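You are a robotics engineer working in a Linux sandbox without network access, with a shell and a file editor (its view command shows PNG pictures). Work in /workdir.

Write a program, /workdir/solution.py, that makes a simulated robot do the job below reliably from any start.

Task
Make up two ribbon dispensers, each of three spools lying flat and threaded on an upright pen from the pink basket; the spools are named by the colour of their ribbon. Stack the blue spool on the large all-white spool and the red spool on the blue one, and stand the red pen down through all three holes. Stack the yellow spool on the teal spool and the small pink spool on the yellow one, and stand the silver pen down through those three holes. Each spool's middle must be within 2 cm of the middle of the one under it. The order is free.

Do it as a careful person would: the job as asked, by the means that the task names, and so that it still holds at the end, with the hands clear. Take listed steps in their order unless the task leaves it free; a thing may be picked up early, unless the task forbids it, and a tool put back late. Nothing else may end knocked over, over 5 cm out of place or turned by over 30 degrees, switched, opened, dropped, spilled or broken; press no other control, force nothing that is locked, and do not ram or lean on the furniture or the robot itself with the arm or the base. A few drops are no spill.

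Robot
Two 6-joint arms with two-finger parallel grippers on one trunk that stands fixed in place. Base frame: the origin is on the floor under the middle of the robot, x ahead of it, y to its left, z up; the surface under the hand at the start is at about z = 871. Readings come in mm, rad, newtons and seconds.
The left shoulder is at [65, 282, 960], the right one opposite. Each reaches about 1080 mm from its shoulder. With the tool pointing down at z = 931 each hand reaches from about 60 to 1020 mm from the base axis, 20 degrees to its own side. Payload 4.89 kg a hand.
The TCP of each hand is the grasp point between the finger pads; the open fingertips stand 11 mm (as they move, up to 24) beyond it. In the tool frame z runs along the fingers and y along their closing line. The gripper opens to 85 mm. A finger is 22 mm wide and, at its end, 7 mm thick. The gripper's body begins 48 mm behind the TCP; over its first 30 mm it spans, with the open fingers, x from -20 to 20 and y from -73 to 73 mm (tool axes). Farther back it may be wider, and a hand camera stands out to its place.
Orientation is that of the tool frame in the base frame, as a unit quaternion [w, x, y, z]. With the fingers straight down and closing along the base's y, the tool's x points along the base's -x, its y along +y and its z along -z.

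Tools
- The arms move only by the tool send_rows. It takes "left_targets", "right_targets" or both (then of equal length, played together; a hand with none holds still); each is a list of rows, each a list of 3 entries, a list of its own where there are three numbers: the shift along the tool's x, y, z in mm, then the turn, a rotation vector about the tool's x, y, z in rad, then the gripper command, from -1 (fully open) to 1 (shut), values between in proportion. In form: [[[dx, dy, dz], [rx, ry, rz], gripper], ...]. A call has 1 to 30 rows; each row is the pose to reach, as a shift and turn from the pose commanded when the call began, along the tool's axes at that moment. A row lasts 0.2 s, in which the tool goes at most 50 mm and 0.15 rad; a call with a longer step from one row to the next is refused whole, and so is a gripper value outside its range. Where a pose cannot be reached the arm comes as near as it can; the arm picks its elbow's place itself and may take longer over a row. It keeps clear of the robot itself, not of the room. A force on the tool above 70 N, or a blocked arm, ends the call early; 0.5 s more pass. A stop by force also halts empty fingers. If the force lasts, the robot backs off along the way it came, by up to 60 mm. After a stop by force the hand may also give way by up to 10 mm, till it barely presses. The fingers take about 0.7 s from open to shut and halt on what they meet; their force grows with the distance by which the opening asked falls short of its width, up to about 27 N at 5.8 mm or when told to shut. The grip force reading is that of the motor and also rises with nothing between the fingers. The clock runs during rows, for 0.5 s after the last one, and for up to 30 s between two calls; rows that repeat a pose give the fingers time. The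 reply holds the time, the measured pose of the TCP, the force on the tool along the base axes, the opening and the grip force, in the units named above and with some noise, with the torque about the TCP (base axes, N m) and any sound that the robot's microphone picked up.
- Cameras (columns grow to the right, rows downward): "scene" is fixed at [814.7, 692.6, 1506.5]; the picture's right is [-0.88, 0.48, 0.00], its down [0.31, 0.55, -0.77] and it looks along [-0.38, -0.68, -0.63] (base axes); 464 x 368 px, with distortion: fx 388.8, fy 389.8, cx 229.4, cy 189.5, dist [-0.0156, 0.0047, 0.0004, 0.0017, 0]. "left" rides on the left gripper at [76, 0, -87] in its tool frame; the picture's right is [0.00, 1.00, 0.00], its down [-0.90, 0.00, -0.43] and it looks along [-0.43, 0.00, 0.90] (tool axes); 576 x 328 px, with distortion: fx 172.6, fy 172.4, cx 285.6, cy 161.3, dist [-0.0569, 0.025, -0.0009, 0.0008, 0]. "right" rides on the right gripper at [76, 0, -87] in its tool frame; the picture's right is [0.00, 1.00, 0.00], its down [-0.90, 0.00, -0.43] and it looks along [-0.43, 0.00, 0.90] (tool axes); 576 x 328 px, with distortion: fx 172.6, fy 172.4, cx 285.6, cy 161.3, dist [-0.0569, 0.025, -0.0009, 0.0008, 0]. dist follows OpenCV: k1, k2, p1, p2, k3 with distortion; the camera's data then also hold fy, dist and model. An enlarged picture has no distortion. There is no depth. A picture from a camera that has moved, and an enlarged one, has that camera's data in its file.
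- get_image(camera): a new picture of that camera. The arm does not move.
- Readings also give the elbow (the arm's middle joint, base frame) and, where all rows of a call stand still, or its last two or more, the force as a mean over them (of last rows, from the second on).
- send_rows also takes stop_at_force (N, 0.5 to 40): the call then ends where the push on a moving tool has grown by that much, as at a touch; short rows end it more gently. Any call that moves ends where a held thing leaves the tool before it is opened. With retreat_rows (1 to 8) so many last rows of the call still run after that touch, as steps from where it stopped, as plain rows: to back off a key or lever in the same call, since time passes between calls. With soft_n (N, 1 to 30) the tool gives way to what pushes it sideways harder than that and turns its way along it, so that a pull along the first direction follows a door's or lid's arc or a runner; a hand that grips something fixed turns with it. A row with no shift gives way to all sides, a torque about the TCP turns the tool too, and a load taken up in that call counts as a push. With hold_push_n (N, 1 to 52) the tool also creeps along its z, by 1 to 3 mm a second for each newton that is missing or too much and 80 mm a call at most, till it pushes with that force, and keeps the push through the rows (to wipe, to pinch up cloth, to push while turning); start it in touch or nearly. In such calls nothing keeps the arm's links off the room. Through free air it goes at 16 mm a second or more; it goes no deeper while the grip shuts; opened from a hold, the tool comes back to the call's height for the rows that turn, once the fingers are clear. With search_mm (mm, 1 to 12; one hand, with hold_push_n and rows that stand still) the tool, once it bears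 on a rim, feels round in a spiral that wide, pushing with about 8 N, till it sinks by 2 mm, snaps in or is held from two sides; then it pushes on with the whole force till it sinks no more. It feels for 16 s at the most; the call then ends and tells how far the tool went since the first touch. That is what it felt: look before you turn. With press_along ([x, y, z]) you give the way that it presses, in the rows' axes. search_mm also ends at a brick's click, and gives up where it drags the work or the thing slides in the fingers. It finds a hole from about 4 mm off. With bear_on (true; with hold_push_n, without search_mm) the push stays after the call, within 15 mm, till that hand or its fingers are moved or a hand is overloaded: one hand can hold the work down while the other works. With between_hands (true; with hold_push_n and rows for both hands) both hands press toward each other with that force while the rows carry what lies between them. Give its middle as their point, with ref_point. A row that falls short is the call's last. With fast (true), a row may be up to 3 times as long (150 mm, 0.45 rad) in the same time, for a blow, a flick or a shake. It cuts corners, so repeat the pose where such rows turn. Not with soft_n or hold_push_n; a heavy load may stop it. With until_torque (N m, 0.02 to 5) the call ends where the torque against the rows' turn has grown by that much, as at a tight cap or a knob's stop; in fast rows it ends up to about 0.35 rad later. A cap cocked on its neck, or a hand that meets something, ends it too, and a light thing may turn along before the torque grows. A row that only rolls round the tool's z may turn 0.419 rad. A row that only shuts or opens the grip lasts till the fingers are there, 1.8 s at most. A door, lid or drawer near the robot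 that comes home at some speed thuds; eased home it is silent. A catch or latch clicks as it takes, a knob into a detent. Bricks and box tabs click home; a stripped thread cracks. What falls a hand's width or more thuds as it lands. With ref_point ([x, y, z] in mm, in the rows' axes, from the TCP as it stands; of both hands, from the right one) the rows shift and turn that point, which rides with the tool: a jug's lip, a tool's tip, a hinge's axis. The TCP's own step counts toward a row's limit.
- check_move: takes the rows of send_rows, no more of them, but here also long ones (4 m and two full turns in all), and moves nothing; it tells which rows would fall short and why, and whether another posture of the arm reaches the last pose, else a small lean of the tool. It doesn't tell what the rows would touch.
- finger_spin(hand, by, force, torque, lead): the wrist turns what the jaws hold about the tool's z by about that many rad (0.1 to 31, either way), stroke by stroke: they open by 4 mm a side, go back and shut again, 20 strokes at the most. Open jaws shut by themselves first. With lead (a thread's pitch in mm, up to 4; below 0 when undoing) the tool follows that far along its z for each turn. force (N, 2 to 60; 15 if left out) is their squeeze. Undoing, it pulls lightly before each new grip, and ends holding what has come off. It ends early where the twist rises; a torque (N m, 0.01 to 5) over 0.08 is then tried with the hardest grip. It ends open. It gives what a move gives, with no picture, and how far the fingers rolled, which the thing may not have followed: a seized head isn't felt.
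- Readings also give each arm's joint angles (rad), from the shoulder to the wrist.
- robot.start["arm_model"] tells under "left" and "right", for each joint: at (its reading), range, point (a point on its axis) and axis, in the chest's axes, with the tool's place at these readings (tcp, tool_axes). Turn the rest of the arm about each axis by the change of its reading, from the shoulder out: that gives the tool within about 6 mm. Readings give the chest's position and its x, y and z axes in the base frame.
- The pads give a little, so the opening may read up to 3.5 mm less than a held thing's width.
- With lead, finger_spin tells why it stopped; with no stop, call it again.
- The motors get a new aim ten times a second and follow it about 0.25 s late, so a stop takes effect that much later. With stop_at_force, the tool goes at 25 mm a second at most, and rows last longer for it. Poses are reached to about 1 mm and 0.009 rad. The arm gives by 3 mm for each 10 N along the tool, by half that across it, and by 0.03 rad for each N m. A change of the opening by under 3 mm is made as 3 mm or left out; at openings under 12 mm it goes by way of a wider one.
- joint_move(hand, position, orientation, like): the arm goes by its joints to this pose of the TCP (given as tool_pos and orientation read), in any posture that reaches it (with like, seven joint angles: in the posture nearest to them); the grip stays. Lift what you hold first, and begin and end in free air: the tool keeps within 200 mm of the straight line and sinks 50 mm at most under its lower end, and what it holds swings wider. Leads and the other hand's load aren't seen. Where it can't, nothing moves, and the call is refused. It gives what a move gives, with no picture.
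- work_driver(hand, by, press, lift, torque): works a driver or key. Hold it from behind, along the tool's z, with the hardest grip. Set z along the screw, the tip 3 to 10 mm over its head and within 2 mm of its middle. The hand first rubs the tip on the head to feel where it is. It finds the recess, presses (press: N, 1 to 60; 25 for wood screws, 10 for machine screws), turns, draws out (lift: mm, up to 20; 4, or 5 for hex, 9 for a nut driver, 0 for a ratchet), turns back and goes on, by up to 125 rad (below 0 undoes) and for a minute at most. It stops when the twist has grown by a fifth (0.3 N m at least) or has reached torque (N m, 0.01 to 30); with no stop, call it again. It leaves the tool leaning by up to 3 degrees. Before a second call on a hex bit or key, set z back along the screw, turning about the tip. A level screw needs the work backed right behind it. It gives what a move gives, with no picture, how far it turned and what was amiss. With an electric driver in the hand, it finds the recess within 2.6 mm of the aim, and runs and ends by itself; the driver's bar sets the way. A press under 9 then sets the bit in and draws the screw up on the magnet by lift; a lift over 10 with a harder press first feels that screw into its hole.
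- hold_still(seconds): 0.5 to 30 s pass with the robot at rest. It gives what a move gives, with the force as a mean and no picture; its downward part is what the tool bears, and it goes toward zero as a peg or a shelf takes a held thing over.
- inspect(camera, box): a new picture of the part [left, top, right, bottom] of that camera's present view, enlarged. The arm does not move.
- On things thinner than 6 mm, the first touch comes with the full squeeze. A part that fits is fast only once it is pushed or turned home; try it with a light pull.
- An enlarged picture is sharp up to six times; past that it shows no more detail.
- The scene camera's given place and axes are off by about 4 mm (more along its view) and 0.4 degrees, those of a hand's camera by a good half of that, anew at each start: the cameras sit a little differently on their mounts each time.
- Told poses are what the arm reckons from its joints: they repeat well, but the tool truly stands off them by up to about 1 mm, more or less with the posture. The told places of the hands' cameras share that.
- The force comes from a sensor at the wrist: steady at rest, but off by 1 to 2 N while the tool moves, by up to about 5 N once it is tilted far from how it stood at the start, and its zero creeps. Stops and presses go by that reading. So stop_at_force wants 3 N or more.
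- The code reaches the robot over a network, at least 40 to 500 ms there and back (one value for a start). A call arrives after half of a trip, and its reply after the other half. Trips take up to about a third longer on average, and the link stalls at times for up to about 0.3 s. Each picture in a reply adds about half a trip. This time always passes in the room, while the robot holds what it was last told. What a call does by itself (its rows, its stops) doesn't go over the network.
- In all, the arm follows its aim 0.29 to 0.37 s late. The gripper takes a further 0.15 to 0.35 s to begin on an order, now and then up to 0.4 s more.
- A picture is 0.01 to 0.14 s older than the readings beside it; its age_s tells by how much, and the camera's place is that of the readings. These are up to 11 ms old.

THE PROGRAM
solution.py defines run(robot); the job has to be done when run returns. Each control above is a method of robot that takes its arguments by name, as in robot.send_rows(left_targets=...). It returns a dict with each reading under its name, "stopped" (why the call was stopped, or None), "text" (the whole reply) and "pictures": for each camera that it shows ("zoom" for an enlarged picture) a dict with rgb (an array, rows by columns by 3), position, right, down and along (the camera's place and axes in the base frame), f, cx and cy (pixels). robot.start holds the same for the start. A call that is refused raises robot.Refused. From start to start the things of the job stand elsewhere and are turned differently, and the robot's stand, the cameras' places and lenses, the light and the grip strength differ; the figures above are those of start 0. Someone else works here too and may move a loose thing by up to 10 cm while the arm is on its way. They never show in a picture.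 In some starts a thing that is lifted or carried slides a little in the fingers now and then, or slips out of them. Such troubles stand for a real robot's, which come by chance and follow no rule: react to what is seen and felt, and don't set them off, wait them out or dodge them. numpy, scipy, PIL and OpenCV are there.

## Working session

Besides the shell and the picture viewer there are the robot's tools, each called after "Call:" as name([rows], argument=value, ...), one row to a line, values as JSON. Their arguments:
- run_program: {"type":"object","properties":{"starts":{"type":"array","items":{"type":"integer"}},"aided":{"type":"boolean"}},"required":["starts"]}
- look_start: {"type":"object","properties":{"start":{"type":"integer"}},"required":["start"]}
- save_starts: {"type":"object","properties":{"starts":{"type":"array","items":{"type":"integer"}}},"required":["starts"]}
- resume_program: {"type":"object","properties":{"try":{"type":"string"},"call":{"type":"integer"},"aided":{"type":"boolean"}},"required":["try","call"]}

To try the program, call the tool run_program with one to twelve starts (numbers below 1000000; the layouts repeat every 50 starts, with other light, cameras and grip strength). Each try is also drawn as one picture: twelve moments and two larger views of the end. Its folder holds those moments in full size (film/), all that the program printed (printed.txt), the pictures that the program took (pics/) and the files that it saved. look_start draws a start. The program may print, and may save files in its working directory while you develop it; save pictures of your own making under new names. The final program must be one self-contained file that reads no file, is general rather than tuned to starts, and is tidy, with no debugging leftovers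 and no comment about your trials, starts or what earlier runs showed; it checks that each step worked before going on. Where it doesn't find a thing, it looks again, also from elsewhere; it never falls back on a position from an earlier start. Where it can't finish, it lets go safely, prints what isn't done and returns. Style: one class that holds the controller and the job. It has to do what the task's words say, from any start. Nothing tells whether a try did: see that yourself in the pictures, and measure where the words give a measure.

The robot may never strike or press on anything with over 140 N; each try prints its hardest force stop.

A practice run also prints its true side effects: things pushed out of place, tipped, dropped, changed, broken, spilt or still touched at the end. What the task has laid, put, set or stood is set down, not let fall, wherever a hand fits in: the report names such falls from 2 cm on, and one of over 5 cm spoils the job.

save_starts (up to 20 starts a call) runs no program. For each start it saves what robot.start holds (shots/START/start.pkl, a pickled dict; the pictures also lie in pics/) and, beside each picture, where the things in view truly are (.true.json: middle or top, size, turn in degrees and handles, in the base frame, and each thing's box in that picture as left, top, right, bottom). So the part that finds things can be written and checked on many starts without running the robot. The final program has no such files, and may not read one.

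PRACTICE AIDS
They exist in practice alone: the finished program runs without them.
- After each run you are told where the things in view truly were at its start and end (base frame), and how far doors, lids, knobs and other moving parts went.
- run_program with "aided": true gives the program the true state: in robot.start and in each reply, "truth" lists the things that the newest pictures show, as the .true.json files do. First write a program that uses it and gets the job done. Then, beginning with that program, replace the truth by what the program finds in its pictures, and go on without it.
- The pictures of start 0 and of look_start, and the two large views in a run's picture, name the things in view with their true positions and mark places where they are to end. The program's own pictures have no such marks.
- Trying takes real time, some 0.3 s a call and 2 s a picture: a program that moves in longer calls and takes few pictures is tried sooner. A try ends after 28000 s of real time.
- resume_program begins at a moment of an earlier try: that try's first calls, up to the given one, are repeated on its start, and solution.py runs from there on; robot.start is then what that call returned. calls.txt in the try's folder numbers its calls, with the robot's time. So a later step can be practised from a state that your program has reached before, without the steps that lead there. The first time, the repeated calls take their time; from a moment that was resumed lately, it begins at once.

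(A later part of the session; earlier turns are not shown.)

Call:
run_program(starts=[3,4,5,7,9,10,11,12], aided=true)

```text
start 3: the program crashed; ended at 450 s after 288 calls; force stops 0; side effects: table ribbon tipped; table ribbon tipped; table ribbon tipped; table ribbon tipped; ribbon tipped; table ribbon was pushed out of place; picture: runs/009_start3/film.png
truly, at the start (base frame, mm): ribbon spool middle [860.0, 268.0, 881.0], turned 88.0 degrees; ribbon spool middle [730.0, 190.0, 896.0], turned -90.0 degrees; ribbon spool middle [615.0, 295.0, 878.0], turned 93.0 degrees; ribbon spool middle [748.0, 304.0, 881.0], turned 39.0 degrees; ribbon spool middle [877.0, 142.0, 893.0], turned -3.0 degrees; ribbon spool middle [609.0, 124.0, 883.0], turned 131.0 degrees; pen middle [781.0, -346.0, 952.0], turned -98.0 degrees; pen middle [782.0, -282.0, 947.0], turned -91.0 degrees; glue stick cap middle [672.0, -280.0, 967.0], turned -90.0 degrees; wristwatch middle [648.0, -139.0, 877.0], turned -82.0 degrees; glue stick middle [672.0, -280.0, 915.0], turned -90.0 degrees; lipstick case middle [678.0, -193.0, 882.0], turned -96.0 degrees; wired bead ring middle [676.0, -35.0, 877.0], turned -90.0 degrees; pattern packet middle [710.0, -492.0, 1111.0], turned -76.0 degrees
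truly, at the end (base frame, mm): ribbon spool middle [740.0, 194.0, 911.0], turned 86.0 degrees; ribbon spool middle [775.0, 192.0, 907.0], turned -94.0 degrees; ribbon spool middle [724.0, 200.0, 911.0], turned 86.0 degrees; ribbon spool middle [905.0, 108.0, 900.0], turned 33.0 degrees; ribbon spool middle [877.0, 142.0, 893.0], turned -3.0 degrees; ribbon spool middle [816.0, 261.0, 894.0], turned -62.0 degrees; pen middle [706.0, 233.0, 875.0], turned -95.0 degrees; pen middle [757.0, -285.0, 1040.0], turned -60.0 degrees; button jar lid middle [888.0, -285.0, 1050.0], turned -90.0 degrees; glue stick cap middle [672.0, -280.0, 967.0], turned -90.0 degrees; glue stick middle [672.0, -280.0, 915.0], turned -90.0 degrees; pink pen basket middle [739.0, -287.0, 900.0], turned -96.0 degrees; amber button jar middle [888.0, -285.0, 956.0], turned -90.0 degrees; pattern packet middle [710.0, -492.0, 1111.0], turned -76.0 degrees; lipstick case middle [678.0, -193.0, 882.0], turned -96.0 degrees; magazine middle [695.0, -507.0, 1048.0], turned -94.0 degrees
LOST yellow
LOST yellow
LOST yellow
LOST yellow
   MOVED 114.0 ('to', 'blue?') blue [860. 268. 881.] -> [795. 278. 881.] tilt 0
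LOST pink
LOST pink
LOST pink
LOST pink
   MOVED 239.2 ('to', 'red?') blue [730. 189. 931.] -> [652. 248. 911.] tilt 90
   MOVED 239.2 ('to', 'red?') white [730. 190. 896.] -> [681. 226. 907.] tilt 90
   MOVED 252.8 ('red',) blue [652. 247. 911.] -> [703. 231. 912.] tilt 68
   MOVED 252.8 ('red',) white [682. 225. 907.] -> [726. 188. 907.] tilt 90
   MOVED 255.3 ('red',) blue [703. 231. 912.] -> [693. 226. 913.] tilt 69
LOST red
   MOVED 261.1 ('red',) blue [693. 227. 913.] -> [702. 231. 912.] tilt 69
   MOVED 280.9 ('red',) blue [702. 231. 912.] -> [756. 146. 912.] tilt 84
   MOVED 280.9 ('red',) white [726. 188. 907.] -> [774. 116. 910.] tilt 84
   MOVED 283.2 ('red',) blue [756. 146. 912.] -> [765. 131. 912.] tilt 85
   MOVED 283.2 ('red',) white [774. 116. 910.] -> [784. 102. 909.] tilt 85
   MOVED 291.3 ('red',) blue [765. 131. 912.] -> [775. 116. 911.] tilt 90
   MOVED 291.3 ('red',) white [784. 102. 909.] -> [794.  87. 907.] tilt 90
   MOVED 375.5 ('red pen', 'silver pen') blue [775. 116. 911.] -> [740. 194. 911.] tilt 90
   MOVED 375.5 ('red pen', 'silver pen') white [794.  87. 907.] -> [775. 192. 907.] tilt 90
   MOVED 375.5 ('red pen', 'silver pen') red [770. 133. 911.] -> [724. 200. 911.] tilt 90
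SLID silver pen [-2.25 -0.98 -1.99]
390.1 left [ 764.3  271.4 1111.5] e [0.55 0.62 0.15] [-1.  2. -3.] F [0.5, 0.5, 0.5] w 35.6 0.1  ['heard: thud']
Traceback (most recent call last):
  File "solution.py", line 176, in run
    try: job(s,robot)
         ~~~^^^^^^^^^
  File "solution.py", line 192, in job
    s.pen(name,s.relean(name),on)
    ~~~~~^^^^^^^^^^^^^^^^^^^^^^^^
  File "solution.py", line 161, in pen
    s.zoom(L,[*t[:2],top+40],80,'hover')
    ~~~~~~^^^^^^^^^^^^^^^^^^^^^^^^^^^^^^
  File "solution.py", line 69, in zoom
    r=s.robot.inspect(camera=c,box=box); s.out.append((tag,c,dict(s.r),r)); s.note(r); return r
Refused: the box must be [left, top, right, bottom]

start 4: the program crashed; ended at 209 s after 145 calls; force stops 0; side effects: none; picture: runs/009_start4/film.png
truly, at the start (base frame, mm): ribbon spool middle [740.0, 351.0, 881.0], turned 121.0 degrees; ribbon spool middle [630.0, 240.0, 896.0], turned -90.0 degrees; ribbon spool middle [513.0, 314.0, 878.0], turned -98.0 degrees; ribbon spool middle [608.0, 371.0, 881.0], turned 0.0 degrees; ribbon spool middle [785.0, 196.0, 893.0], turned 158.0 degrees; ribbon spool middle [516.0, 101.0, 883.0], turned -161.0 degrees; pen middle [681.0, -296.0, 952.0], turned -98.0 degrees; pen middle [682.0, -232.0, 947.0], turned -91.0 degrees; glue stick cap middle [572.0, -230.0, 967.0], turned -90.0 degrees; glue stick middle [572.0, -230.0, 915.0], turned -90.0 degrees; wristwatch middle [548.0, -89.0, 877.0], turned -82.0 degrees; lipstick case middle [578.0, -143.0, 882.0], turned -96.0 degrees; clasp box middle [687.0, -30.0, 928.0], turned -75.0 degrees; wired bead ring middle [576.0, 15.0, 877.0], turned -90.0 degrees; pin box middle [685.0, -28.0, 908.0], turned -40.0 degrees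; key middle [629.0, 102.0, 876.0], turned -50.0 degrees
truly, at the end (base frame, mm): ribbon spool middle [630.0, 241.0, 931.0], turned 120.0 degrees; ribbon spool middle [630.0, 240.0, 896.0], turned -90.0 degrees; ribbon spool middle [631.0, 241.0, 948.0], turned -99.0 degrees; ribbon spool middle [785.0, 196.0, 926.0], turned 0.0 degrees; ribbon spool middle [785.0, 196.0, 893.0], turned 158.0 degrees; ribbon spool middle [785.0, 196.0, 948.0], turned -161.0 degrees; pen middle [784.0, 196.0, 956.0], turned -80.0 degrees; pen middle [680.0, -230.0, 946.0], turned -97.0 degrees; glue stick cap middle [572.0, -230.0, 967.0], turned -90.0 degrees; button jar lid middle [789.0, -236.0, 1050.0], turned -89.0 degrees; glue stick middle [572.0, -230.0, 915.0], turned -90.0 degrees; pink pen basket middle [644.0, -233.0, 900.0], turned -98.0 degrees; amber button jar middle [789.0, -236.0, 956.0], turned -89.0 degrees; lipstick case middle [578.0, -143.0, 882.0], turned -96.0 degrees; pattern packet middle [610.0, -442.0, 1111.0], turned -76.0 degrees; magazine middle [595.0, -457.0, 1048.0], turned -94.0 degrees
PEN MOVED red pen [ 679. -228.  946.] [ 682. -232.  947.]
Traceback (most recent call last):
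  File "solution.py", line 176, in run
    try: job(s,robot)
         ~~~^^^^^^^^^
  File "solution.py", line 192, in job
    s.pen(name,s.relean(name),on)
    ~~~~~^^^^^^^^^^^^^^^^^^^^^^^^
  File "solution.py", line 161, in pen
    s.zoom(L,[*t[:2],top+40],80,'hover')
    ~~~~~~^^^^^^^^^^^^^^^^^^^^^^^^^^^^^^
  File "solution.py", line 69, in zoom
    r=s.robot.inspect(camera=c,box=box); s.out.append((tag,c,dict(s.r),r)); s.note(r); return r
Refused: the box must be [left, top, right, bottom]

start 5: the program ran to its end; ended at 272 s after 177 calls; force stops 0; side effects: none; picture: runs/009_start5/film.png
truly, at the start (base frame, mm): ribbon spool middle [845.0, 285.0, 881.0], turned -92.0 degrees; ribbon spool middle [730.0, 190.0, 896.0], turned -90.0 degrees; ribbon spool middle [615.0, 208.0, 878.0], turned 165.0 degrees; ribbon spool middle [737.0, 286.0, 881.0], turned -137.0 degrees; ribbon spool middle [870.0, 160.0, 893.0], turned -90.0 degrees; ribbon spool middle [653.0, 107.0, 883.0], turned -158.0 degrees; pen middle [781.0, -346.0, 952.0], turned -98.0 degrees; pen middle [782.0, -282.0, 947.0], turned -91.0 degrees; glue stick cap middle [672.0, -280.0, 967.0], turned -90.0 degrees; bag of foam balls middle [700.0, -513.0, 1162.0], turned -90.0 degrees; pattern packet middle [710.0, -492.0, 1111.0], turned -76.0 degrees; glue stick middle [672.0, -280.0, 915.0], turned -90.0 degrees; magazine middle [691.0, -517.0, 1105.0], turned -88.0 degrees; magazine middle [691.0, -519.0, 1099.0], turned -94.0 degrees; magazine middle [691.0, -527.0, 1091.0], turned -94.0 degrees; magazine middle [695.0, -507.0, 1048.0], turned -94.0 degrees
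truly, at the end (base frame, mm): ribbon spool middle [730.0, 190.0, 931.0], turned -92.0 degrees; ribbon spool middle [730.0, 190.0, 896.0], turned -90.0 degrees; ribbon spool middle [730.0, 190.0, 948.0], turned 165.0 degrees; ribbon spool middle [870.0, 160.0, 926.0], turned -137.0 degrees; ribbon spool middle [870.0, 160.0, 893.0], turned -90.0 degrees; ribbon spool middle [870.0, 160.0, 948.0], turned -158.0 degrees; pen middle [873.0, 159.0, 956.0], turned -80.0 degrees; pen middle [728.0, 190.0, 946.0], turned -31.0 degrees; wired bead ring middle [769.0, 101.0, 877.0], turned -70.0 degrees; key middle [729.0, 52.0, 876.0], turned -50.0 degrees; glue stick cap middle [672.0, -280.0, 967.0], turned -90.0 degrees; key middle [711.0, 2.0, 876.0], turned -70.0 degrees; key middle [823.0, 58.0, 876.0], turned 10.0 degrees; glue stick middle [672.0, -280.0, 915.0], turned -90.0 degrees; key middle [862.0, 33.0, 876.0], turned -20.0 degrees; wired bead ring middle [676.0, -35.0, 877.0], turned -90.0 degrees

start 7: the program crashed; ended at 287 s after 245 calls; force stops 0; side effects: table ribbon tipped; table ribbon on the floor; table ribbon was pushed out of place; basket pen is still touched; ribbon was dropped, not set down; table ribbon was dropped, not set down; picture: runs/009_start7/film.png
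truly, at the start (base frame, mm): ribbon spool middle [810.0, 304.0, 881.0], turned -1.0 degrees; ribbon spool middle [680.0, 240.0, 896.0], turned -90.0 degrees; ribbon spool middle [575.0, 307.0, 878.0], turned 7.0 degrees; ribbon spool middle [688.0, 379.0, 881.0], turned 171.0 degrees; ribbon spool middle [846.0, 187.0, 893.0], turned -178.0 degrees; ribbon spool middle [563.0, 172.0, 883.0], turned 73.0 degrees; pen middle [731.0, -296.0, 952.0], turned -98.0 degrees; pen middle [732.0, -232.0, 947.0], turned -91.0 degrees; glue stick cap middle [622.0, -230.0, 967.0], turned -90.0 degrees; wristwatch middle [598.0, -89.0, 877.0], turned -82.0 degrees; glue stick middle [622.0, -230.0, 915.0], turned -90.0 degrees; lipstick case middle [628.0, -143.0, 882.0], turned -96.0 degrees; wired bead ring middle [626.0, 15.0, 877.0], turned -90.0 degrees; clasp box middle [737.0, -30.0, 928.0], turned -75.0 degrees; pink pen basket middle [695.0, -240.0, 900.0], turned -92.0 degrees; pin box middle [735.0, -28.0, 908.0], turned -40.0 degrees
truly, at the end (base frame, mm): ribbon spool middle [310.0, 386.0, 7.0], turned 88.0 degrees; ribbon spool middle [925.0, 190.0, 881.0], turned -180.0 degrees; ribbon spool middle [846.0, 187.0, 893.0], turned -178.0 degrees; ribbon spool middle [919.0, 188.0, 903.0], turned 70.0 degrees; pen middle [922.0, 188.0, 956.0], turned -73.0 degrees; pen middle [713.0, -241.0, 1027.0], turned -47.0 degrees; glue stick cap middle [622.0, -230.0, 967.0], turned -90.0 degrees; button jar lid middle [842.0, -237.0, 1050.0], turned -91.0 degrees; glue stick middle [622.0, -230.0, 915.0], turned -90.0 degrees; pink pen basket middle [697.0, -235.0, 900.0], turned -87.0 degrees; amber button jar middle [842.0, -237.0, 956.0], turned -91.0 degrees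; pattern packet middle [660.0, -442.0, 1111.0], turned -76.0 degrees; lipstick case middle [628.0, -143.0, 882.0], turned -96.0 degrees; magazine middle [646.0, -457.0, 1048.0], turned -94.0 degrees; magazine middle [649.0, -459.0, 1042.0], turned -88.0 degrees; bag of clasps middle [799.0, -101.0, 896.0], turned -90.0 degrees
LOST yellow
LOST yellow
LOST yellow
LOST yellow
LOST pink
SLID pink [ 2.4  -0.7   0.84]
LOST pink
LOST pink
LOST pink
173.6 left [579.8 304.8 943.1] e [ 4.8 -2.2 13.1] [-36. -14.   4.] F [9.8, -8.4, 30.5] w 83.6 0.1  ['heard: thud']
   MOVED 173.6 ('to', 'red?') blue [680. 240. 931.] -> [554. 300. 931.] tilt 0
   MOVED 173.6 ('to', 'red?') white [680. 240. 896.] -> [554. 299. 896.] tilt 0
   MOVED 173.6 ('to', 'red?') red [575. 307. 878.] -> [310. 387.   9.] tilt 177
   MOVED 176.9 ('to', 'red?') blue [554. 300. 931.] -> [551. 300. 931.] tilt 0
   MOVED 176.9 ('to', 'red?') white [554. 299. 896.] -> [551. 299. 896.] tilt 0
SLID silver pen [ 1.26 -0.78 -2.79]
PEN MOVED red pen [ 731. -212.  940.] [ 732. -232.  947.]
Traceback (most recent call last):
  File "solution.py", line 176, in run
    try: job(s,robot)
         ~~~^^^^^^^^^
  File "solution.py", line 192, in job
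    s.pen(name,s.relean(name),on)
    ~~~~~^^^^^^^^^^^^^^^^^^^^^^^^
  File "solution.py", line 161, in pen
    s.zoom(L,[*t[:2],top+40],80,'hover')
    ~~~~~~^^^^^^^^^^^^^^^^^^^^^^^^^^^^^^
  File "solution.py", line 69, in zoom
    r=s.robot.inspect(camera=c,box=box); s.out.append((tag,c,dict(s.r),r)); s.note(r); return r
Refused: the box must be [left, top, right, bottom]

start 9: the program crashed; ended at 221 s after 145 calls; force stops 1, the hardest at 73 N; side effects: table ribbon was pushed out of place; picture: runs/009_start9/film.png
truly, at the start (base frame, mm): ribbon spool middle [810.0, 340.0, 881.0], turned -90.0 degrees; ribbon spool middle [686.0, 266.0, 896.0], turned -20.0 degrees; ribbon spool middle [570.0, 330.0, 878.0], turned -90.0 degrees; ribbon spool middle [715.0, 370.0, 881.0], turned -144.0 degrees; ribbon spool middle [807.0, 218.0, 893.0], turned 98.0 degrees; ribbon spool middle [564.0, 131.0, 883.0], turned -34.0 degrees; pen middle [731.0, -296.0, 952.0], turned -98.0 degrees; pen middle [732.0, -232.0, 947.0], turned -91.0 degrees; glue stick cap middle [622.0, -230.0, 967.0], turned -90.0 degrees; glue stick middle [622.0, -230.0, 915.0], turned -90.0 degrees; pattern packet middle [660.0, -442.0, 1111.0], turned -76.0 degrees; bag of foam balls middle [650.0, -463.0, 1162.0], turned -90.0 degrees; lipstick case middle [628.0, -143.0, 882.0], turned -96.0 degrees; magazine middle [641.0, -467.0, 1105.0], turned -88.0 degrees; magazine middle [641.0, -469.0, 1099.0], turned -94.0 degrees; wristwatch middle [598.0, -89.0, 877.0], turned -82.0 degrees
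truly, at the end (base frame, mm): ribbon spool middle [750.0, 204.0, 931.0], turned -83.0 degrees; ribbon spool middle [746.0, 209.0, 896.0], turned -11.0 degrees; ribbon spool middle [750.0, 204.0, 948.0], turned -83.0 degrees; ribbon spool middle [820.0, 215.0, 926.0], turned -132.0 degrees; ribbon spool middle [817.0, 215.0, 893.0], turned 102.0 degrees; ribbon spool middle [820.0, 215.0, 948.0], turned -27.0 degrees; pen middle [766.0, 213.0, 962.0], turned -78.0 degrees; pen middle [723.0, -180.0, 940.0], turned -54.0 degrees; glue stick cap middle [622.0, -230.0, 967.0], turned -90.0 degrees; button jar lid middle [838.0, -235.0, 1050.0], turned -90.0 degrees; glue stick middle [622.0, -230.0, 915.0], turned -90.0 degrees; pink pen basket middle [698.0, -210.0, 900.0], turned -65.0 degrees; amber button jar middle [838.0, -235.0, 956.0], turned -90.0 degrees; lipstick case middle [628.0, -143.0, 882.0], turned -96.0 degrees; clasp box middle [737.0, -30.0, 928.0], turned -75.0 degrees; pattern packet middle [660.0, -442.0, 1111.0], turned -76.0 degrees
PEN MOVED red pen [ 723. -180.  940.] [ 732. -232.  947.]
210.4 left [708.6 -71.9 996.7] e [-6.27  6.38 18.57] [-2. -1.  5.] F [0.3, 0.5, 0.3] w 35.1 0.2 stopped in row 15 (left hand): the arm was blocked (forearm on something outside); the commanded pose is now the measured one ['the le
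   MOVED 210.4 ('red pen', 'silver pen') blue [686. 266. 931.] -> [730. 226. 931.] tilt 0
   MOVED 210.4 ('red pen', 'silver pen') white [686. 266. 896.] -> [726. 230. 896.] tilt 0
   MOVED 210.4 ('red pen', 'silver pen') red [686. 266. 948.] -> [730. 226. 948.] tilt 0
213.8 left [ 720.8 -102.8  999.8] e [-5.85 23.24 30.63] [ -1. -11.   8.] F [-0.4, 0.9, -0.2] w 35.1 0.0 stopped in row 2 (left hand): the arm was blocked (forearm on something outside); the commanded pose is now the measured one [
   MOVED 215.3 ('red pen', 'silver pen') blue [730. 226. 931.] -> [750. 205. 931.] tilt 0
   MOVED 215.3 ('red pen', 'silver pen') white [726. 230. 896.] -> [746. 209. 896.] tilt 0
   MOVED 215.3 ('red pen', 'silver pen') red [730. 226. 948.] -> [750. 205. 948.] tilt 0
   MOVED 215.3 ('red pen', 'silver pen') yellow [807. 218. 926.] -> [820. 215. 926.] tilt 0
   MOVED 215.3 ('red pen', 'silver pen') teal [807. 218. 893.] -> [817. 215. 893.] tilt 0
   MOVED 215.3 ('red pen', 'silver pen') pink [807. 218. 948.] -> [820. 215. 948.] tilt 0
Traceback (most recent call last):
  File "solution.py", line 176, in run
    try: job(s,robot)
         ~~~^^^^^^^^^
  File "solution.py", line 192, in job
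    s.pen(name,s.relean(name),on)
    ~~~~~^^^^^^^^^^^^^^^^^^^^^^^^
  File "solution.py", line 161, in pen
    s.zoom(L,[*t[:2],top+40],80,'hover')
    ~~~~~~^^^^^^^^^^^^^^^^^^^^^^^^^^^^^^
  File "solution.py", line 69, in zoom
    r=s.robot.inspect(camera=c,box=box); s.out.append((tag,c,dict(s.r),r)); s.note(r); return r
Refused: the box must be [left, top, right, bottom]

start 10: the program crashed; ended at 267 s after 237 calls; force stops 0; side effects: none; picture: runs/009_start10/film.png
truly, at the start (base frame, mm): ribbon spool middle [860.0, 290.0, 881.0], turned -90.0 degrees; ribbon spool middle [754.0, 200.0, 896.0], turned -136.0 degrees; ribbon spool middle [630.0, 304.0, 878.0], turned -157.0 degrees; ribbon spool middle [741.0, 319.0, 881.0], turned -74.0 degrees; ribbon spool middle [889.0, 151.0, 893.0], turned 180.0 degrees; ribbon spool middle [628.0, 91.0, 883.0], turned 142.0 degrees; pen middle [781.0, -346.0, 952.0], turned -98.0 degrees; pen middle [782.0, -282.0, 947.0], turned -91.0 degrees; glue stick cap middle [672.0, -280.0, 967.0], turned -90.0 degrees; glue stick middle [672.0, -280.0, 915.0], turned -90.0 degrees; pattern packet middle [710.0, -492.0, 1111.0], turned -76.0 degrees; bag of foam balls middle [700.0, -513.0, 1162.0], turned -90.0 degrees; magazine middle [691.0, -517.0, 1105.0], turned -88.0 degrees; magazine middle [691.0, -519.0, 1099.0], turned -94.0 degrees; lipstick case middle [678.0, -193.0, 882.0], turned -96.0 degrees; wristwatch middle [648.0, -139.0, 877.0], turned -82.0 degrees
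truly, at the end (base frame, mm): ribbon spool middle [758.0, 202.0, 931.0], turned -92.0 degrees; ribbon spool middle [756.0, 203.0, 896.0], turned -139.0 degrees; ribbon spool middle [760.0, 205.0, 948.0], turned -161.0 degrees; ribbon spool middle [907.0, 148.0, 926.0], turned -76.0 degrees; ribbon spool middle [889.0, 154.0, 893.0], turned -179.0 degrees; ribbon spool middle [904.0, 154.0, 948.0], turned 145.0 degrees; pen middle [894.0, 162.0, 1000.0], turned -73.0 degrees; pen middle [790.0, -262.0, 940.0], turned -62.0 degrees; glue stick cap middle [672.0, -280.0, 967.0], turned -90.0 degrees; button jar lid middle [891.0, -290.0, 1050.0], turned -89.0 degrees; glue stick middle [672.0, -280.0, 915.0], turned -90.0 degrees; pink pen basket middle [755.0, -279.0, 900.0], turned -90.0 degrees; amber button jar middle [891.0, -290.0, 956.0], turned -89.0 degrees; pattern packet middle [710.0, -492.0, 1111.0], turned -76.0 degrees; lipstick case middle [678.0, -193.0, 882.0], turned -96.0 degrees; magazine middle [695.0, -507.0, 1048.0], turned -94.0 degrees
LOST yellow
LOST yellow
LOST yellow
LOST yellow
LOST pink
LOST pink
LOST pink
SLID pink [ 3.   -0.8   0.24]
LOST pink
PEN MOVED red pen [ 790. -261.  940.] [ 782. -282.  947.]
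260.7 left [ 811.9 -214.7 1020.1] e [-0.37  8.53 39.88] [ -8. -24.  -1.] F [-0.6, 3.2, -2.3] w 34.8 0.1 stopped in row 2 (left hand): the arm was blocked (forearm on something outside); the commanded pose is now the measured one [
   MOVED 262.2 ('red pen', 'silver pen') blue [754. 200. 931.] -> [758. 202. 931.] tilt 0
   MOVED 262.2 ('red pen', 'silver pen') white [754. 200. 896.] -> [756. 203. 896.] tilt 0
   MOVED 262.2 ('red pen', 'silver pen') red [755. 200. 948.] -> [760. 205. 948.] tilt 0
Traceback (most recent call last):
  File "solution.py", line 176, in run
    try: job(s,robot)
         ~~~^^^^^^^^^
  File "solution.py", line 192, in job
    s.pen(name,s.relean(name),on)
    ~~~~~^^^^^^^^^^^^^^^^^^^^^^^^
  File "solution.py", line 161, in pen
    s.zoom(L,[*t[:2],top+40],80,'hover')
    ~~~~~~^^^^^^^^^^^^^^^^^^^^^^^^^^^^^^
  File "solution.py", line 69, in zoom
    r=s.robot.inspect(camera=c,box=box); s.out.append((tag,c,dict(s.r),r)); s.note(r); return r
Refused: the box must be [left, top, right, bottom]

start 11: the program ran to its end; ended at 304 s after 226 calls; force stops 0; side effects: none; picture: runs/009_start11/film.png
truly, at the start (base frame, mm): ribbon spool middle [810.0, 290.0, 881.0], turned -90.0 degrees; ribbon spool middle [667.0, 204.0, 896.0], turned -86.0 degrees; ribbon spool middle [570.0, 280.0, 878.0], turned -90.0 degrees; ribbon spool middle [705.0, 330.0, 881.0], turned 168.0 degrees; ribbon spool middle [820.0, 160.0, 893.0], turned -90.0 degrees; ribbon spool middle [587.0, 67.0, 883.0], turned 132.0 degrees; pen middle [731.0, -346.0, 952.0], turned -98.0 degrees; pen middle [732.0, -282.0, 947.0], turned -91.0 degrees; glue stick cap middle [622.0, -280.0, 967.0], turned -90.0 degrees; wristwatch middle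 [598.0, -139.0, 877.0], turned -82.0 degrees; glue stick middle [622.0, -280.0, 915.0], turned -90.0 degrees; lipstick case middle [628.0, -193.0, 882.0], turned -96.0 degrees; clasp box middle [736.0, -80.0, 928.0], turned -75.0 degrees; wired bead ring middle [626.0, -35.0, 877.0], turned -90.0 degrees; pin box middle [734.0, -78.0, 908.0], turned -40.0 degrees; card tin middle [718.0, -78.0, 884.0], turned -128.0 degrees
truly, at the end (base frame, mm): ribbon spool middle [667.0, 204.0, 931.0], turned -91.0 degrees; ribbon spool middle [667.0, 204.0, 896.0], turned -86.0 degrees; ribbon spool middle [666.0, 205.0, 948.0], turned -90.0 degrees; ribbon spool middle [820.0, 159.0, 926.0], turned 168.0 degrees; ribbon spool middle [820.0, 159.0, 893.0], turned -90.0 degrees; ribbon spool middle [821.0, 159.0, 948.0], turned 137.0 degrees; pen middle [735.0, 170.0, 962.0], turned -98.0 degrees; pen middle [672.0, 200.0, 946.0], turned -61.0 degrees; glue stick cap middle [622.0, -280.0, 967.0], turned -90.0 degrees; wired bead ring middle [719.0, 101.0, 877.0], turned -70.0 degrees; key middle [679.0, 52.0, 876.0], turned -50.0 degrees; glue stick middle [622.0, -280.0, 915.0], turned -90.0 degrees; key middle [661.0, 2.0, 876.0], turned -70.0 degrees; key middle [773.0, 58.0, 876.0], turned 10.0 degrees; pattern packet middle [660.0, -493.0, 1111.0], turned -76.0 degrees; bag of foam balls middle [650.0, -513.0, 1162.0], turned -90.0 degrees
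LOST pink
LOST pink
LOST pink
SLID pink [-2.  0. -1.]
SLID red pen [ 2.75 -0.67  0.1 ]

start 12: the program crashed; ended at 344 s after 205 calls; force stops 0; side effects: table ribbon tipped; table ribbon tipped; table ribbon tipped; table ribbon was pushed out of place; basket pen is still touched; table ribbon was dropped, not set down; picture: runs/009_start12/film.png
truly, at the start (base frame, mm): ribbon spool middle [806.0, 282.0, 881.0], turned -33.0 degrees; ribbon spool middle [680.0, 190.0, 896.0], turned -90.0 degrees; ribbon spool middle [570.0, 280.0, 878.0], turned -90.0 degrees; ribbon spool middle [665.0, 290.0, 881.0], turned -178.0 degrees; ribbon spool middle [840.0, 146.0, 893.0], turned 142.0 degrees; ribbon spool middle [600.0, 155.0, 883.0], turned 120.0 degrees; pen middle [731.0, -346.0, 952.0], turned -98.0 degrees; pen middle [732.0, -282.0, 947.0], turned -91.0 degrees; glue stick cap middle [622.0, -280.0, 967.0], turned -90.0 degrees; glue stick middle [622.0, -280.0, 915.0], turned -90.0 degrees; lipstick case middle [628.0, -193.0, 882.0], turned -96.0 degrees; wristwatch middle [598.0, -139.0, 877.0], turned -82.0 degrees; pink pen basket middle [695.0, -290.0, 900.0], turned -92.0 degrees; pattern packet middle [660.0, -492.0, 1111.0], turned -76.0 degrees; clasp box middle [736.0, -80.0, 928.0], turned -75.0 degrees; wired bead ring middle [626.0, -35.0, 877.0], turned -90.0 degrees
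truly, at the end (base frame, mm): ribbon spool middle [583.0, 193.0, 911.0], turned -117.0 degrees; ribbon spool middle [624.0, 194.0, 907.0], turned -114.0 degrees; ribbon spool middle [583.0, 92.0, 878.0], turned -101.0 degrees; ribbon spool middle [840.0, 146.0, 926.0], turned -177.0 degrees; ribbon spool middle [840.0, 146.0, 893.0], turned 142.0 degrees; ribbon spool middle [965.0, 142.0, 884.0], turned 59.0 degrees; pen middle [984.0, 140.0, 955.0], turned -76.0 degrees; pen middle [710.0, -290.0, 1021.0], turned -57.0 degrees; glue stick cap middle [622.0, -280.0, 967.0], turned -90.0 degrees; button jar lid middle [849.0, -290.0, 1050.0], turned -91.0 degrees; glue stick middle [622.0, -280.0, 915.0], turned -90.0 degrees; pink pen basket middle [700.0, -281.0, 900.0], turned -94.0 degrees; amber button jar middle [849.0, -290.0, 956.0], turned -91.0 degrees; lipstick case middle [628.0, -193.0, 882.0], turned -96.0 degrees; pattern packet middle [660.0, -492.0, 1111.0], turned -76.0 degrees; magazine middle [645.0, -507.0, 1048.0], turned -94.0 degrees
   MOVED 37.1 ('to', 'yellow?') yellow [665. 290. 881.] -> [712. 278. 881.] tilt 0
LOST pink
   MOVED 153.9 ('to', 'red?') blue [680. 191. 931.] -> [586. 212. 912.] tilt 90
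   MOVED 153.9 ('to', 'red?') white [680. 190. 896.] -> [618. 197. 907.] tilt 90
   MOVED 180.0 ('red',) blue [585. 212. 912.] -> [579. 192. 911.] tilt 90
   MOVED 182.7 ('red',) blue [579. 192. 911.] -> [575. 199. 913.] tilt 98
LOST red
   MOVED 188.4 ('red',) blue [575. 199. 913.] -> [579. 194. 911.] tilt 90
   MOVED 210.3 ('red',) blue [579. 194. 911.] -> [575. 202. 913.] tilt 100
LOST red
   MOVED 215.6 ('red',) blue [575. 202. 913.] -> [576. 197. 912.] tilt 96
   MOVED 238.8 ('red',) blue [576. 197. 912.] -> [583. 193. 911.] tilt 90
   MOVED 238.8 ('red',) white [618. 197. 907.] -> [624. 194. 907.] tilt 90
SLID silver pen [ 2.94  0.08 -1.54]
PEN MOVED red pen [ 732. -271.  940.] [ 732. -282.  947.]
Traceback (most recent call last):
  File "solution.py", line 176, in run
    try: job(s,robot)
         ~~~^^^^^^^^^
  File "solution.py", line 192, in job
    s.pen(name,s.relean(name),on)
    ~~~~~^^^^^^^^^^^^^^^^^^^^^^^^
  File "solution.py", line 161, in pen
    s.zoom(L,[*t[:2],top+40],80,'hover')
    ~~~~~~^^^^^^^^^^^^^^^^^^^^^^^^^^^^^^
  File "solution.py", line 69, in zoom
    r=s.robot.inspect(camera=c,box=box); s.out.append((tag,c,dict(s.r),r)); s.note(r); return r
Refused: the box must be [left, top, right, bottom]
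```

```bash
cd /workdir; for s in 3 7 10 11 12; do echo "== $s"; grep -n -B4 -m1 "LOST" runs/009_start$s/log.txt | cut -c1-330; done; echo; grep -n -B12 -A3 "MOVED 37.1" runs/009_start12/log.txt | cut -c1-200; grep -n -B6 -A3 "MOVED 114" runs/009_start3/log.txt | cut -c1-200; grep -h -c "left the tool" runs/009*/log.txt
```

```text
== 3
14-48.5 left [747.5 303.9 954.7] e [-0.5  -0.1   0.36] [-1. -2. -2.] F [-0.8, -0.4, -0.5] w 61.2 34.0  
15-52.0 left [891.6 105.6 966.9] e [-27.9   37.21  -2.44] [-2. -3. -0.] F [-1.1, 0.1, 0.3] w 61.2 33.7  
16-   CHANGED 52.0 ('yellow',) yellow [748. 304. 881.] -> [892. 106. 955.] tilt 0
17-rel yellow [ 0.4   0.4  -0.56]
18:LOST yellow
== 7
14-37.1 left [688.4 379.  954.5] e [0.4  0.   0.16] [ 2. -4. -4.] F [0.1, 0.0, -0.8] w 61.2 27.1  
15-40.5 left [920.1 194.6 969. ] e [-10.9    7.6   -0.34] [ 0. -6. -4.] F [-0.1, 0.0, -0.4] w 61.2 26.6  
16-   CHANGED 40.5 ('yellow',) yellow [688. 379. 881.] -> [920. 194. 957.] tilt 0
17-rel yellow [-0.1  -0.6  -0.66]
18:LOST yellow
== 10
14-34.6 left [740.9 319.4 954.7] e [-0.1   0.4   0.36] [-4. -1.  2.] F [0.0, 0.2, -0.3] w 59.1 24.3  
15-37.6 left [905.5 144.4 966.2] e [-47.61  49.04  -3.14] [-2. -6.  2.] F [-0.8, 0.6, 0.0] w 59.1 24.4  
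16-   CHANGED 37.6 ('yellow',) yellow [742. 320. 881.] -> [906. 145. 954.] tilt 0
17-rel yellow [-0.5  -0.4  -0.86]
18:LOST yellow
== 11
53-   CHANGED 89.1 ('pink',) pink [587.  67. 883.] -> [901. 160. 979.] tilt 0
54-91.3 left [815.7 159.2 975.9] e [-4.3  -0.8  -1.34] [ 0. -2. -2.] F [0.6, 0.2, 1.0] w 47.6 34.8  
55-   CHANGED 91.3 ('pink',) pink [901. 160. 979.] -> [816. 159. 964.] tilt 0
56-rel pink [ 0.3  -0.2   0.34]
57:LOST pink
== 12
55-113.2 left [599.5 154.4 977.3] e [-0.5  -0.6   0.06] [4. 6. 6.] F [-0.2, -0.2, -0.5] w 47.5 19.9  
56-117.0 left [897.3 146.8 989.6] e [-28.7    0.8   -2.64] [ 2. -0.  6.] F [-0.2, -0.3, -0.3] w 47.5 19.6  
57-   CHANGED 117.0 ('pink',) pink [600. 155. 883.] -> [898. 147. 977.] tilt 0
58-rel pink [ 0.7   0.2  -0.36]
59:LOST pink

1-2.8 left [ 637.2  220.2 1095. ] e [ 0.07  0.2  -0.15] [2. 1. 0.] F [-0.2, 0.2, -0.1] w 85.3 0.0  
2-7.6 left [ 717.   235.4 1110.6] e [-0.32  0.21 -0.12] [-1. -1. -2.] F [-0.7, -0.4, -0.4] w 85.3 0.0  
3-14.3 left [ 717.3  204.6 1110.8] e [-0.02 -0.21  0.08] [ 5. -0. -1.] F [0.2, -0.3, -0.1] w 85.3 0.0  
4-19.1 left [ 559.6  399.8 1179.6] e [-0.4 -0.2 -0.4] [ 2. -2. -4.] F [-0.2, -0.4, 0.0] w 85.3 0.0  
5-22.4 right [ 646.4   42.7 1110.7] e [0.16 0.39 0.1 ] [-2. -4.  1.] F [0.3, -0.7, -0.3] w 85.3 0.0  
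6-26.3 right [ 627.6  156.  1106.8] e [ 0.43 -0.04  0.05] [-1.  1.  3.] F [0.2, 0.2, 0.1] w 85.3 0.1  
7-31.1 right [ 499.6 -229.9 1199.9] e [-0.4  0.1 -0.1] [ 0. -4.  2.] F [0.4, -0.2, 0.7] w 85.3 0.1  
8-yaw (np.float64(15.715429260812014), -40)
9-34.6 left [ 664.6  289.9 1010.4] e [-0.4 -0.1  0.4] [-1.  3. -2.] F [-0.4, 0.0, 0.1] w 78.5 0.1  
10-37.1 left [665.  290.  936.2] e [0.  0.  0.2] [-1.  4.  0.] F [0.1, 0.1, 0.0] w 78.5 0.0  
11:   MOVED 37.1 ('to', 'yellow?') yellow [665. 290. 881.] -> [712. 278. 881.] tilt 0
12-yaw (np.float64(21.496426450119543), 40)
13-41.5 left [ 711.8  278.2 1010. ] e [-0.2  0.2  0. ] [-0.  0. -0.] F [-0.3, 0.1, 0.4] w 78.5 0.0  
14-44.0 left [712.3 278.  935.9] e [ 0.3  0.  -0.1] [-0.  0. -0.] F [-0.5, -0.3, 0.3] w 78.5 0.1  
58-107.2 left grip 78 -> 78.5 0.1 F [-0.5, 0.2, -0.1] 
59-108.5 left [900.8 106.7 944.3] e [ -2.    0.9 -85.7] [-2. -4.  0.] F [-0.5, -0.6, -0.3] w 78.5 0.1  
60-   CHANGED 108.5 ('yellow',) yellow [903. 106. 923.] -> [904. 107. 900.] tilt 90
61-yaw (24.7, -30)
62-111.0 left [899.5 106.9 954.9] e [  39.5 -161.1  -55.1] [  -4.  -16. -348.] F [-0.4, -0.3, 0.1] w 85.3 0.0  
63-114.0 left [859.9 268.3 936. ] e [-0.1  0.3  0. ] [ 4. -1. -2.] F [-0.7, -0.1, -0.3] w 85.3 0.1  
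64:   MOVED 114.0 ('to', 'blue?') blue [860. 268. 881.] -> [795. 278. 881.] tilt 0
65-yaw (24.8, 20)
66-118.0 left [ 795.   278.4 1009.9] e [ 0.   0.4 -0.1] [-0. -0. -1.] F [-0.2, 0.2, -0.3] w 85.3 0.1  
67-120.5 left [795.4 278.4 936.1] e [0.4 0.4 0.1] [-0. -0. -1.] F [-0.5, -0.2, 0.2] w 85.3 0.0  
0
0
0
0
0
0
0
0
```

```bash
cd /workdir; for s in 3 7 12; do echo "== $s"; grep -n -B9 -m1 "MOVED.*red?" runs/009_start$s/log.txt | cut -c1-260; done; for s in 4 9 11; do echo "== $s"; sed -n '/placed red/,$p' runs/009_start$s/log.txt | grep -E "CHANGED|MOVED|stopped|grip|^pen" | cut -c1-200 | head -24; done
```

```text
== 3
134-   CHANGED 227.9 ('pink',) pink [818. 125. 894.] -> [890. 118. 971.] tilt 90
135-rel pink [-0.9   0.4   0.34]
136-LOST pink
137-231.5 left grip 64 -> 64.4 0.1 F [-1.3, -0.5, 0.1] 
138-232.7 left [889.1 118.5 994.4] e [ -1.8   0.9 -35.6] [-4. -6. -0.] F [-0.4, -0.2, 0.0] w 64.4 0.0  
139-   CHANGED 232.7 ('pink',) pink [890. 118. 971.] -> [815. 261. 894.] tilt 90
140-yaw (25.0, 0)
141-235.2 left [ 887.9  118.8 1002. ] e [ 272.9 -176.2   -8. ] [ -6. -16.  -4.] F [-0.7, 0.0, -0.1] w 85.3 0.1  
142-239.2 left [614.5 294.3 930.1] e [-0.5 -0.7  0.1] [ 4. -2.  4.] F [-0.8, 0.0, -0.3] w 85.3 0.0  
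143:   MOVED 239.2 ('to', 'red?') blue [730. 189. 931.] -> [652. 248. 911.] tilt 90
== 7
131-   CHANGED 165.4 ('pink',) pink [922. 188. 903.] -> [920. 189. 954.] tilt 1
132-rel pink [0.4  0.6  0.14]
133-LOST pink
134-167.2 left grip 64 -> 63.8 0.0 F [0.2, -0.2, 0.0] 
135-168.2 left [918.1 190.2 976.5] e [ -1.5   0.8 -53.5] [ 2. -8.  0.] F [0.1, -0.1, -0.1] w 63.8 0.1  
136-   CHANGED 168.2 ('pink',) pink [920. 189. 955.] -> [919. 188. 903.] tilt 1
137-yaw (25.0, 0)
138-170.1 left [915.9 191.  986.5] e [ 340.9 -116.   -23.5] [ -6. -14.   6.] F [0.6, 0.1, -0.6] w 84.7 0.0  
139-173.6 left [579.8 304.8 943.1] e [ 4.8 -2.2 13.1] [-36. -14.   4.] F [9.8, -8.4, 30.5] w 83.6 0.1  ['heard: thud']
140:   MOVED 173.6 ('to', 'red?') blue [680. 240. 931.] -> [554. 300. 931.] tilt 0
== 12
75-yaw (25.0, 0)
76-140.5 left [ 907.7  150.1 1001.5] e [-58.3   8.1  -8.5] [-16. -46.  -2.] F [0.1, -0.1, -0.2] w 63.7 0.1  
77-142.3 left [909.6 149.8 998.2] e [-56.4   7.8  57.2] [-16. -46.  -2.] F [-0.4, -0.4, 0.1] w 63.7 0.1  
78-144.2 left [911.9 150.3 992.6] e [-54.1    8.3   73.26] [-16. -48.  -2.] F [-0.6, 0.3, 0.1] w 63.7 0.0  
79-145.8 left [915.8 150.4 982. ] e [-50.2    8.4   85.76] [-16. -48.  -2.] F [-0.6, -0.1, 0.3] w 63.7 0.1  
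80-147.0 left [914.3 150.3 991.3] e [ -1.5  -0.1 -50.7] [ 4. -8.  0.] F [0.2, 0.2, 0.1] w 64.1 0.1  
81-yaw (25.0, 0)
82-149.6 left [ 912.8  150.9 1000.2] e [ 342.8 -129.1   -9.8] [-18. -60.  -0.] F [-0.7, -0.3, 0.7] w 85.3 0.0  
83-153.9 left [570.  279.4 929.8] e [ 0.  -0.6 -0.2] [-0. -2. -2.] F [-0.1, -0.6, -0.1] w 85.3 0.2  
84:   MOVED 153.9 ('to', 'red?') blue [680. 191. 931.] -> [586. 212. 912.] tilt 90
== 4
138.5 right grip 0 -> 8.0 26.5 F [-0.4, 0.4, 1.9] 
   CHANGED 138.5 ('red pen', 'silver pen') silver pen [ 681. -296.  952.] -> [ 676. -297.  954.] tilt 25
144.6 right grip 25 -> 24.8 0.1 F [-2.6, -1.0, -2.9] 
   CHANGED 145.9 ('red pen', 'silver pen') silver pen [ 676. -297.  954.] -> [ 663. -253.  956.] tilt 22
pen [ 663. -253.  956.] [0.   0.35 0.94] 44.570157388667
164.3 left grip 0 -> 7.7 26.7 F [2.6, -1.5, 4.8] 
   CHANGED 164.3 ('red pen', 'silver pen') red pen [ 684. -232.  947.] -> [ 679. -230.  946.] tilt 22
   CHANGED 167.6 ('red pen', 'silver pen') silver pen [ 662. -252.  956.] -> [ 657. -267. 1047.] tilt 8
   CHANGED 172.9 ('red pen', 'silver pen') silver pen [ 657. -267. 1047.] -> [ 784.  197. 1058.] tilt 1
183.7 left [ 778.5  198.4 1027. ] e [-0.28  0.4   5.68] [-2.  2. -1.] F [1.0, -2.5, 5.4] w 7.7 26.9 stopped in row 3 (left hand): the force on the tool changed by as much as was asked; the commanded p
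   CHANGED 183.7 ('red pen', 'silver pen') silver pen [ 784.  197. 1058.] -> [785. 196. 956.] tilt 1
185.2 left grip 35 -> 35.7 0.0 F [1.2, -2.8, 4.2] 
pen end [784. 196. 956.] [785. 196. 948.]
PEN MOVED red pen [ 679. -228.  946.] [ 682. -232.  947.]
pen [ 679. -228.  946.] [0.31 0.25 0.92] 48.0
203.3 left [ 686.5 -191.  1013.5] e [-5.29 15.6  13.48] [ 1. -3.  5.] F [1.9, -1.8, 1.4] w 35.7 0.1 stopped in row 2 (left hand): the force on the tool changed by as much as was asked; the commanded p
204.8 left grip 0 -> 0.0 21.8 F [2.2, -1.6, 1.2] 
== 9
147.1 right grip 0 -> 8.1 21.9 F [-0.7, -0.5, 3.1] 
   CHANGED 147.1 ('red pen', 'silver pen') silver pen [ 731. -296.  952.] -> [ 726. -297.  954.] tilt 25
153.4 right grip 25 -> 24.9 0.1 F [-1.9, 1.6, 0.4] 
   CHANGED 154.8 ('red pen', 'silver pen') silver pen [ 726. -297.  954.] -> [ 697. -265.  952.] tilt 28
   CHANGED 154.8 ('red pen', 'silver pen') red pen [ 733. -232.  947.] -> [ 735. -239.  947.] tilt 20
pen [ 697. -265.  952.] [-0.3   0.15  0.94] 41.996573730143595
174.2 left grip 0 -> 7.5 22.1 F [-0.6, 1.5, 1.1] 
   CHANGED 174.2 ('red pen', 'silver pen') red pen [ 735. -239.  947.] -> [ 732. -229.  940.] tilt 33
   CHANGED 177.4 ('red pen', 'silver pen') silver pen [ 698. -265.  953.] -> [ 709. -268. 1044.] tilt 17
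   CHANGED 182.8 ('red pen', 'silver pen') silver pen [ 709. -268. 1044.] -> [ 805.  218. 1058.] tilt 9
   CHANGED 182.8 ('red pen', 'silver pen') red pen [ 731. -229.  940.] -> [ 723. -180.  940.] tilt 33
190.7 left [ 798.1  220.5 1114.9] e [-1.14  0.3  94.44] [ 0. -6. -2.] F [0.3, 1.9, 1.5] w 7.5 21.2 stopped in row 1 (left hand): the force on the tool changed by as much as was asked; the commanded po
   CHANGED 190.7 ('red pen', 'silver pen') silver pen [ 806.  218. 1058.] -> [ 806.  218. 1045.] tilt 9
192.5 left grip 35 -> 35.1 0.1 F [0.1, 1.9, 0.2] 
   CHANGED 194.8 ('red pen', 'silver pen') silver pen [ 806.  218. 1045.] -> [723. 242. 962.] tilt 92
pen end [723. 242. 962.] [807. 218. 948.]
PEN MOVED red pen [ 723. -180.  940.] [ 732. -232.  947.]
pen [ 723. -180.  940.] [0.13 0.84 0.53] 30.0
210.4 left [708.6 -71.9 996.7] e [-6.27  6.38 18.57] [-2. -1.  5.] F [0.3, 0.5, 0.3] w 35.1 0.2 stopped in row 15 (left hand): the arm was blocked (forearm on something outside); the commanded pose is
   MOVED 210.4 ('red pen', 'silver pen') blue [686. 266. 931.] -> [730. 226. 931.] tilt 0
   MOVED 210.4 ('red pen', 'silver pen') white [686. 266. 896.] -> [726. 230. 896.] tilt 0
   MOVED 210.4 ('red pen', 'silver pen') red [686. 266. 948.] -> [730. 226. 948.] tilt 0
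   CHANGED 210.4 ('red pen', 'silver pen') silver pen [723. 242. 962.] -> [752. 228. 962.] tilt 93
213.8 left [ 720.8 -102.8  999.8] e [-5.85 23.24 30.63] [ -1. -11.   8.] F [-0.4, 0.9, -0.2] w 35.1 0.0 stopped in row 2 (left hand): the arm was blocked (forearm on something outside); the commanded 
== 11
186.2 right grip 0 -> 8.2 35.3 F [-1.1, -0.3, 1.6] 
   CHANGED 186.2 ('red pen', 'silver pen') silver pen [ 731. -346.  952.] -> [ 726. -347.  954.] tilt 25
192.5 right grip 25 -> 25.5 0.1 F [-2.6, -0.6, -1.1] 
   CHANGED 193.8 ('red pen', 'silver pen') silver pen [ 726. -347.  954.] -> [ 712. -304.  956.] tilt 22
pen [ 712. -304.  956.] [-0.02  0.33  0.94] 44.60671611966432
212.7 left grip 0 -> 8.5 34.9 F [-0.8, 0.7, 1.4] 
   CHANGED 212.7 ('red pen', 'silver pen') silver pen [ 712. -304.  956.] -> [ 715. -304.  956.] tilt 21
   CHANGED 216.1 ('red pen', 'silver pen') silver pen [ 715. -304.  956.] -> [ 710. -318. 1046.] tilt 10
   CHANGED 221.4 ('red pen', 'silver pen') silver pen [ 710. -318. 1046.] -> [ 820.  160. 1059.] tilt 3
228.9 left [ 812.2  161.1 1115.4] e [ 0.27  0.58 93.05] [ 2. -4.  1.] F [-0.2, 1.5, 2.8] w 8.2 35.0 stopped in row 1 (left hand): the force on the tool changed by as much as was asked; the commanded p
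   CHANGED 228.9 ('red pen', 'silver pen') silver pen [ 820.  160. 1059.] -> [ 821.  159. 1045.] tilt 3
230.4 left grip 35 -> 35.7 0.0 F [-0.3, 1.6, 1.6] 
   CHANGED 232.4 ('red pen', 'silver pen') silver pen [ 821.  159. 1045.] -> [735. 170. 962.] tilt 92
pen end [735. 170. 962.] [821. 159. 948.]
251.2 right grip 0 -> 8.8 34.7 F [-1.1, -0.4, 0.5] 
256.5 right grip 25 -> 25.2 0.1 F [-1.2, -0.5, 0.9] 
   CHANGED 257.9 ('red pen', 'silver pen') red pen [ 734. -282.  947.] -> [ 720. -268.  945.] tilt 24
pen [ 720. -268.  945.] [0.12 0.45 0.88] 44.51328341819834
275.1 left grip 0 -> 8.5 34.9 F [-0.9, 0.5, 1.1] 
   CHANGED 278.9 ('red pen', 'silver pen') red pen [ 720. -268.  946.] -> [ 710. -285. 1040.] tilt 5
   CHANGED 284.4 ('red pen', 'silver pen') red pen [ 710. -285. 1040.] -> [ 665.  205. 1042.] tilt 3
295.4 left [ 659.3  207.5 1005.8] e [-0.31 -0.34  6.16] [-6.  2.  2.] F [0.1, 1.8, 2.3] w 8.5 34.7 stopped in row 3 (left hand): the force on the tool changed by as much as was asked; the commanded po
   CHANGED 295.4 ('red pen', 'silver pen') red pen [ 664.  205. 1042.] -> [667. 205. 946.] tilt 3
296.9 left grip 35 -> 35.4 0.1 F [-0.4, 1.7, 1.6] 
```

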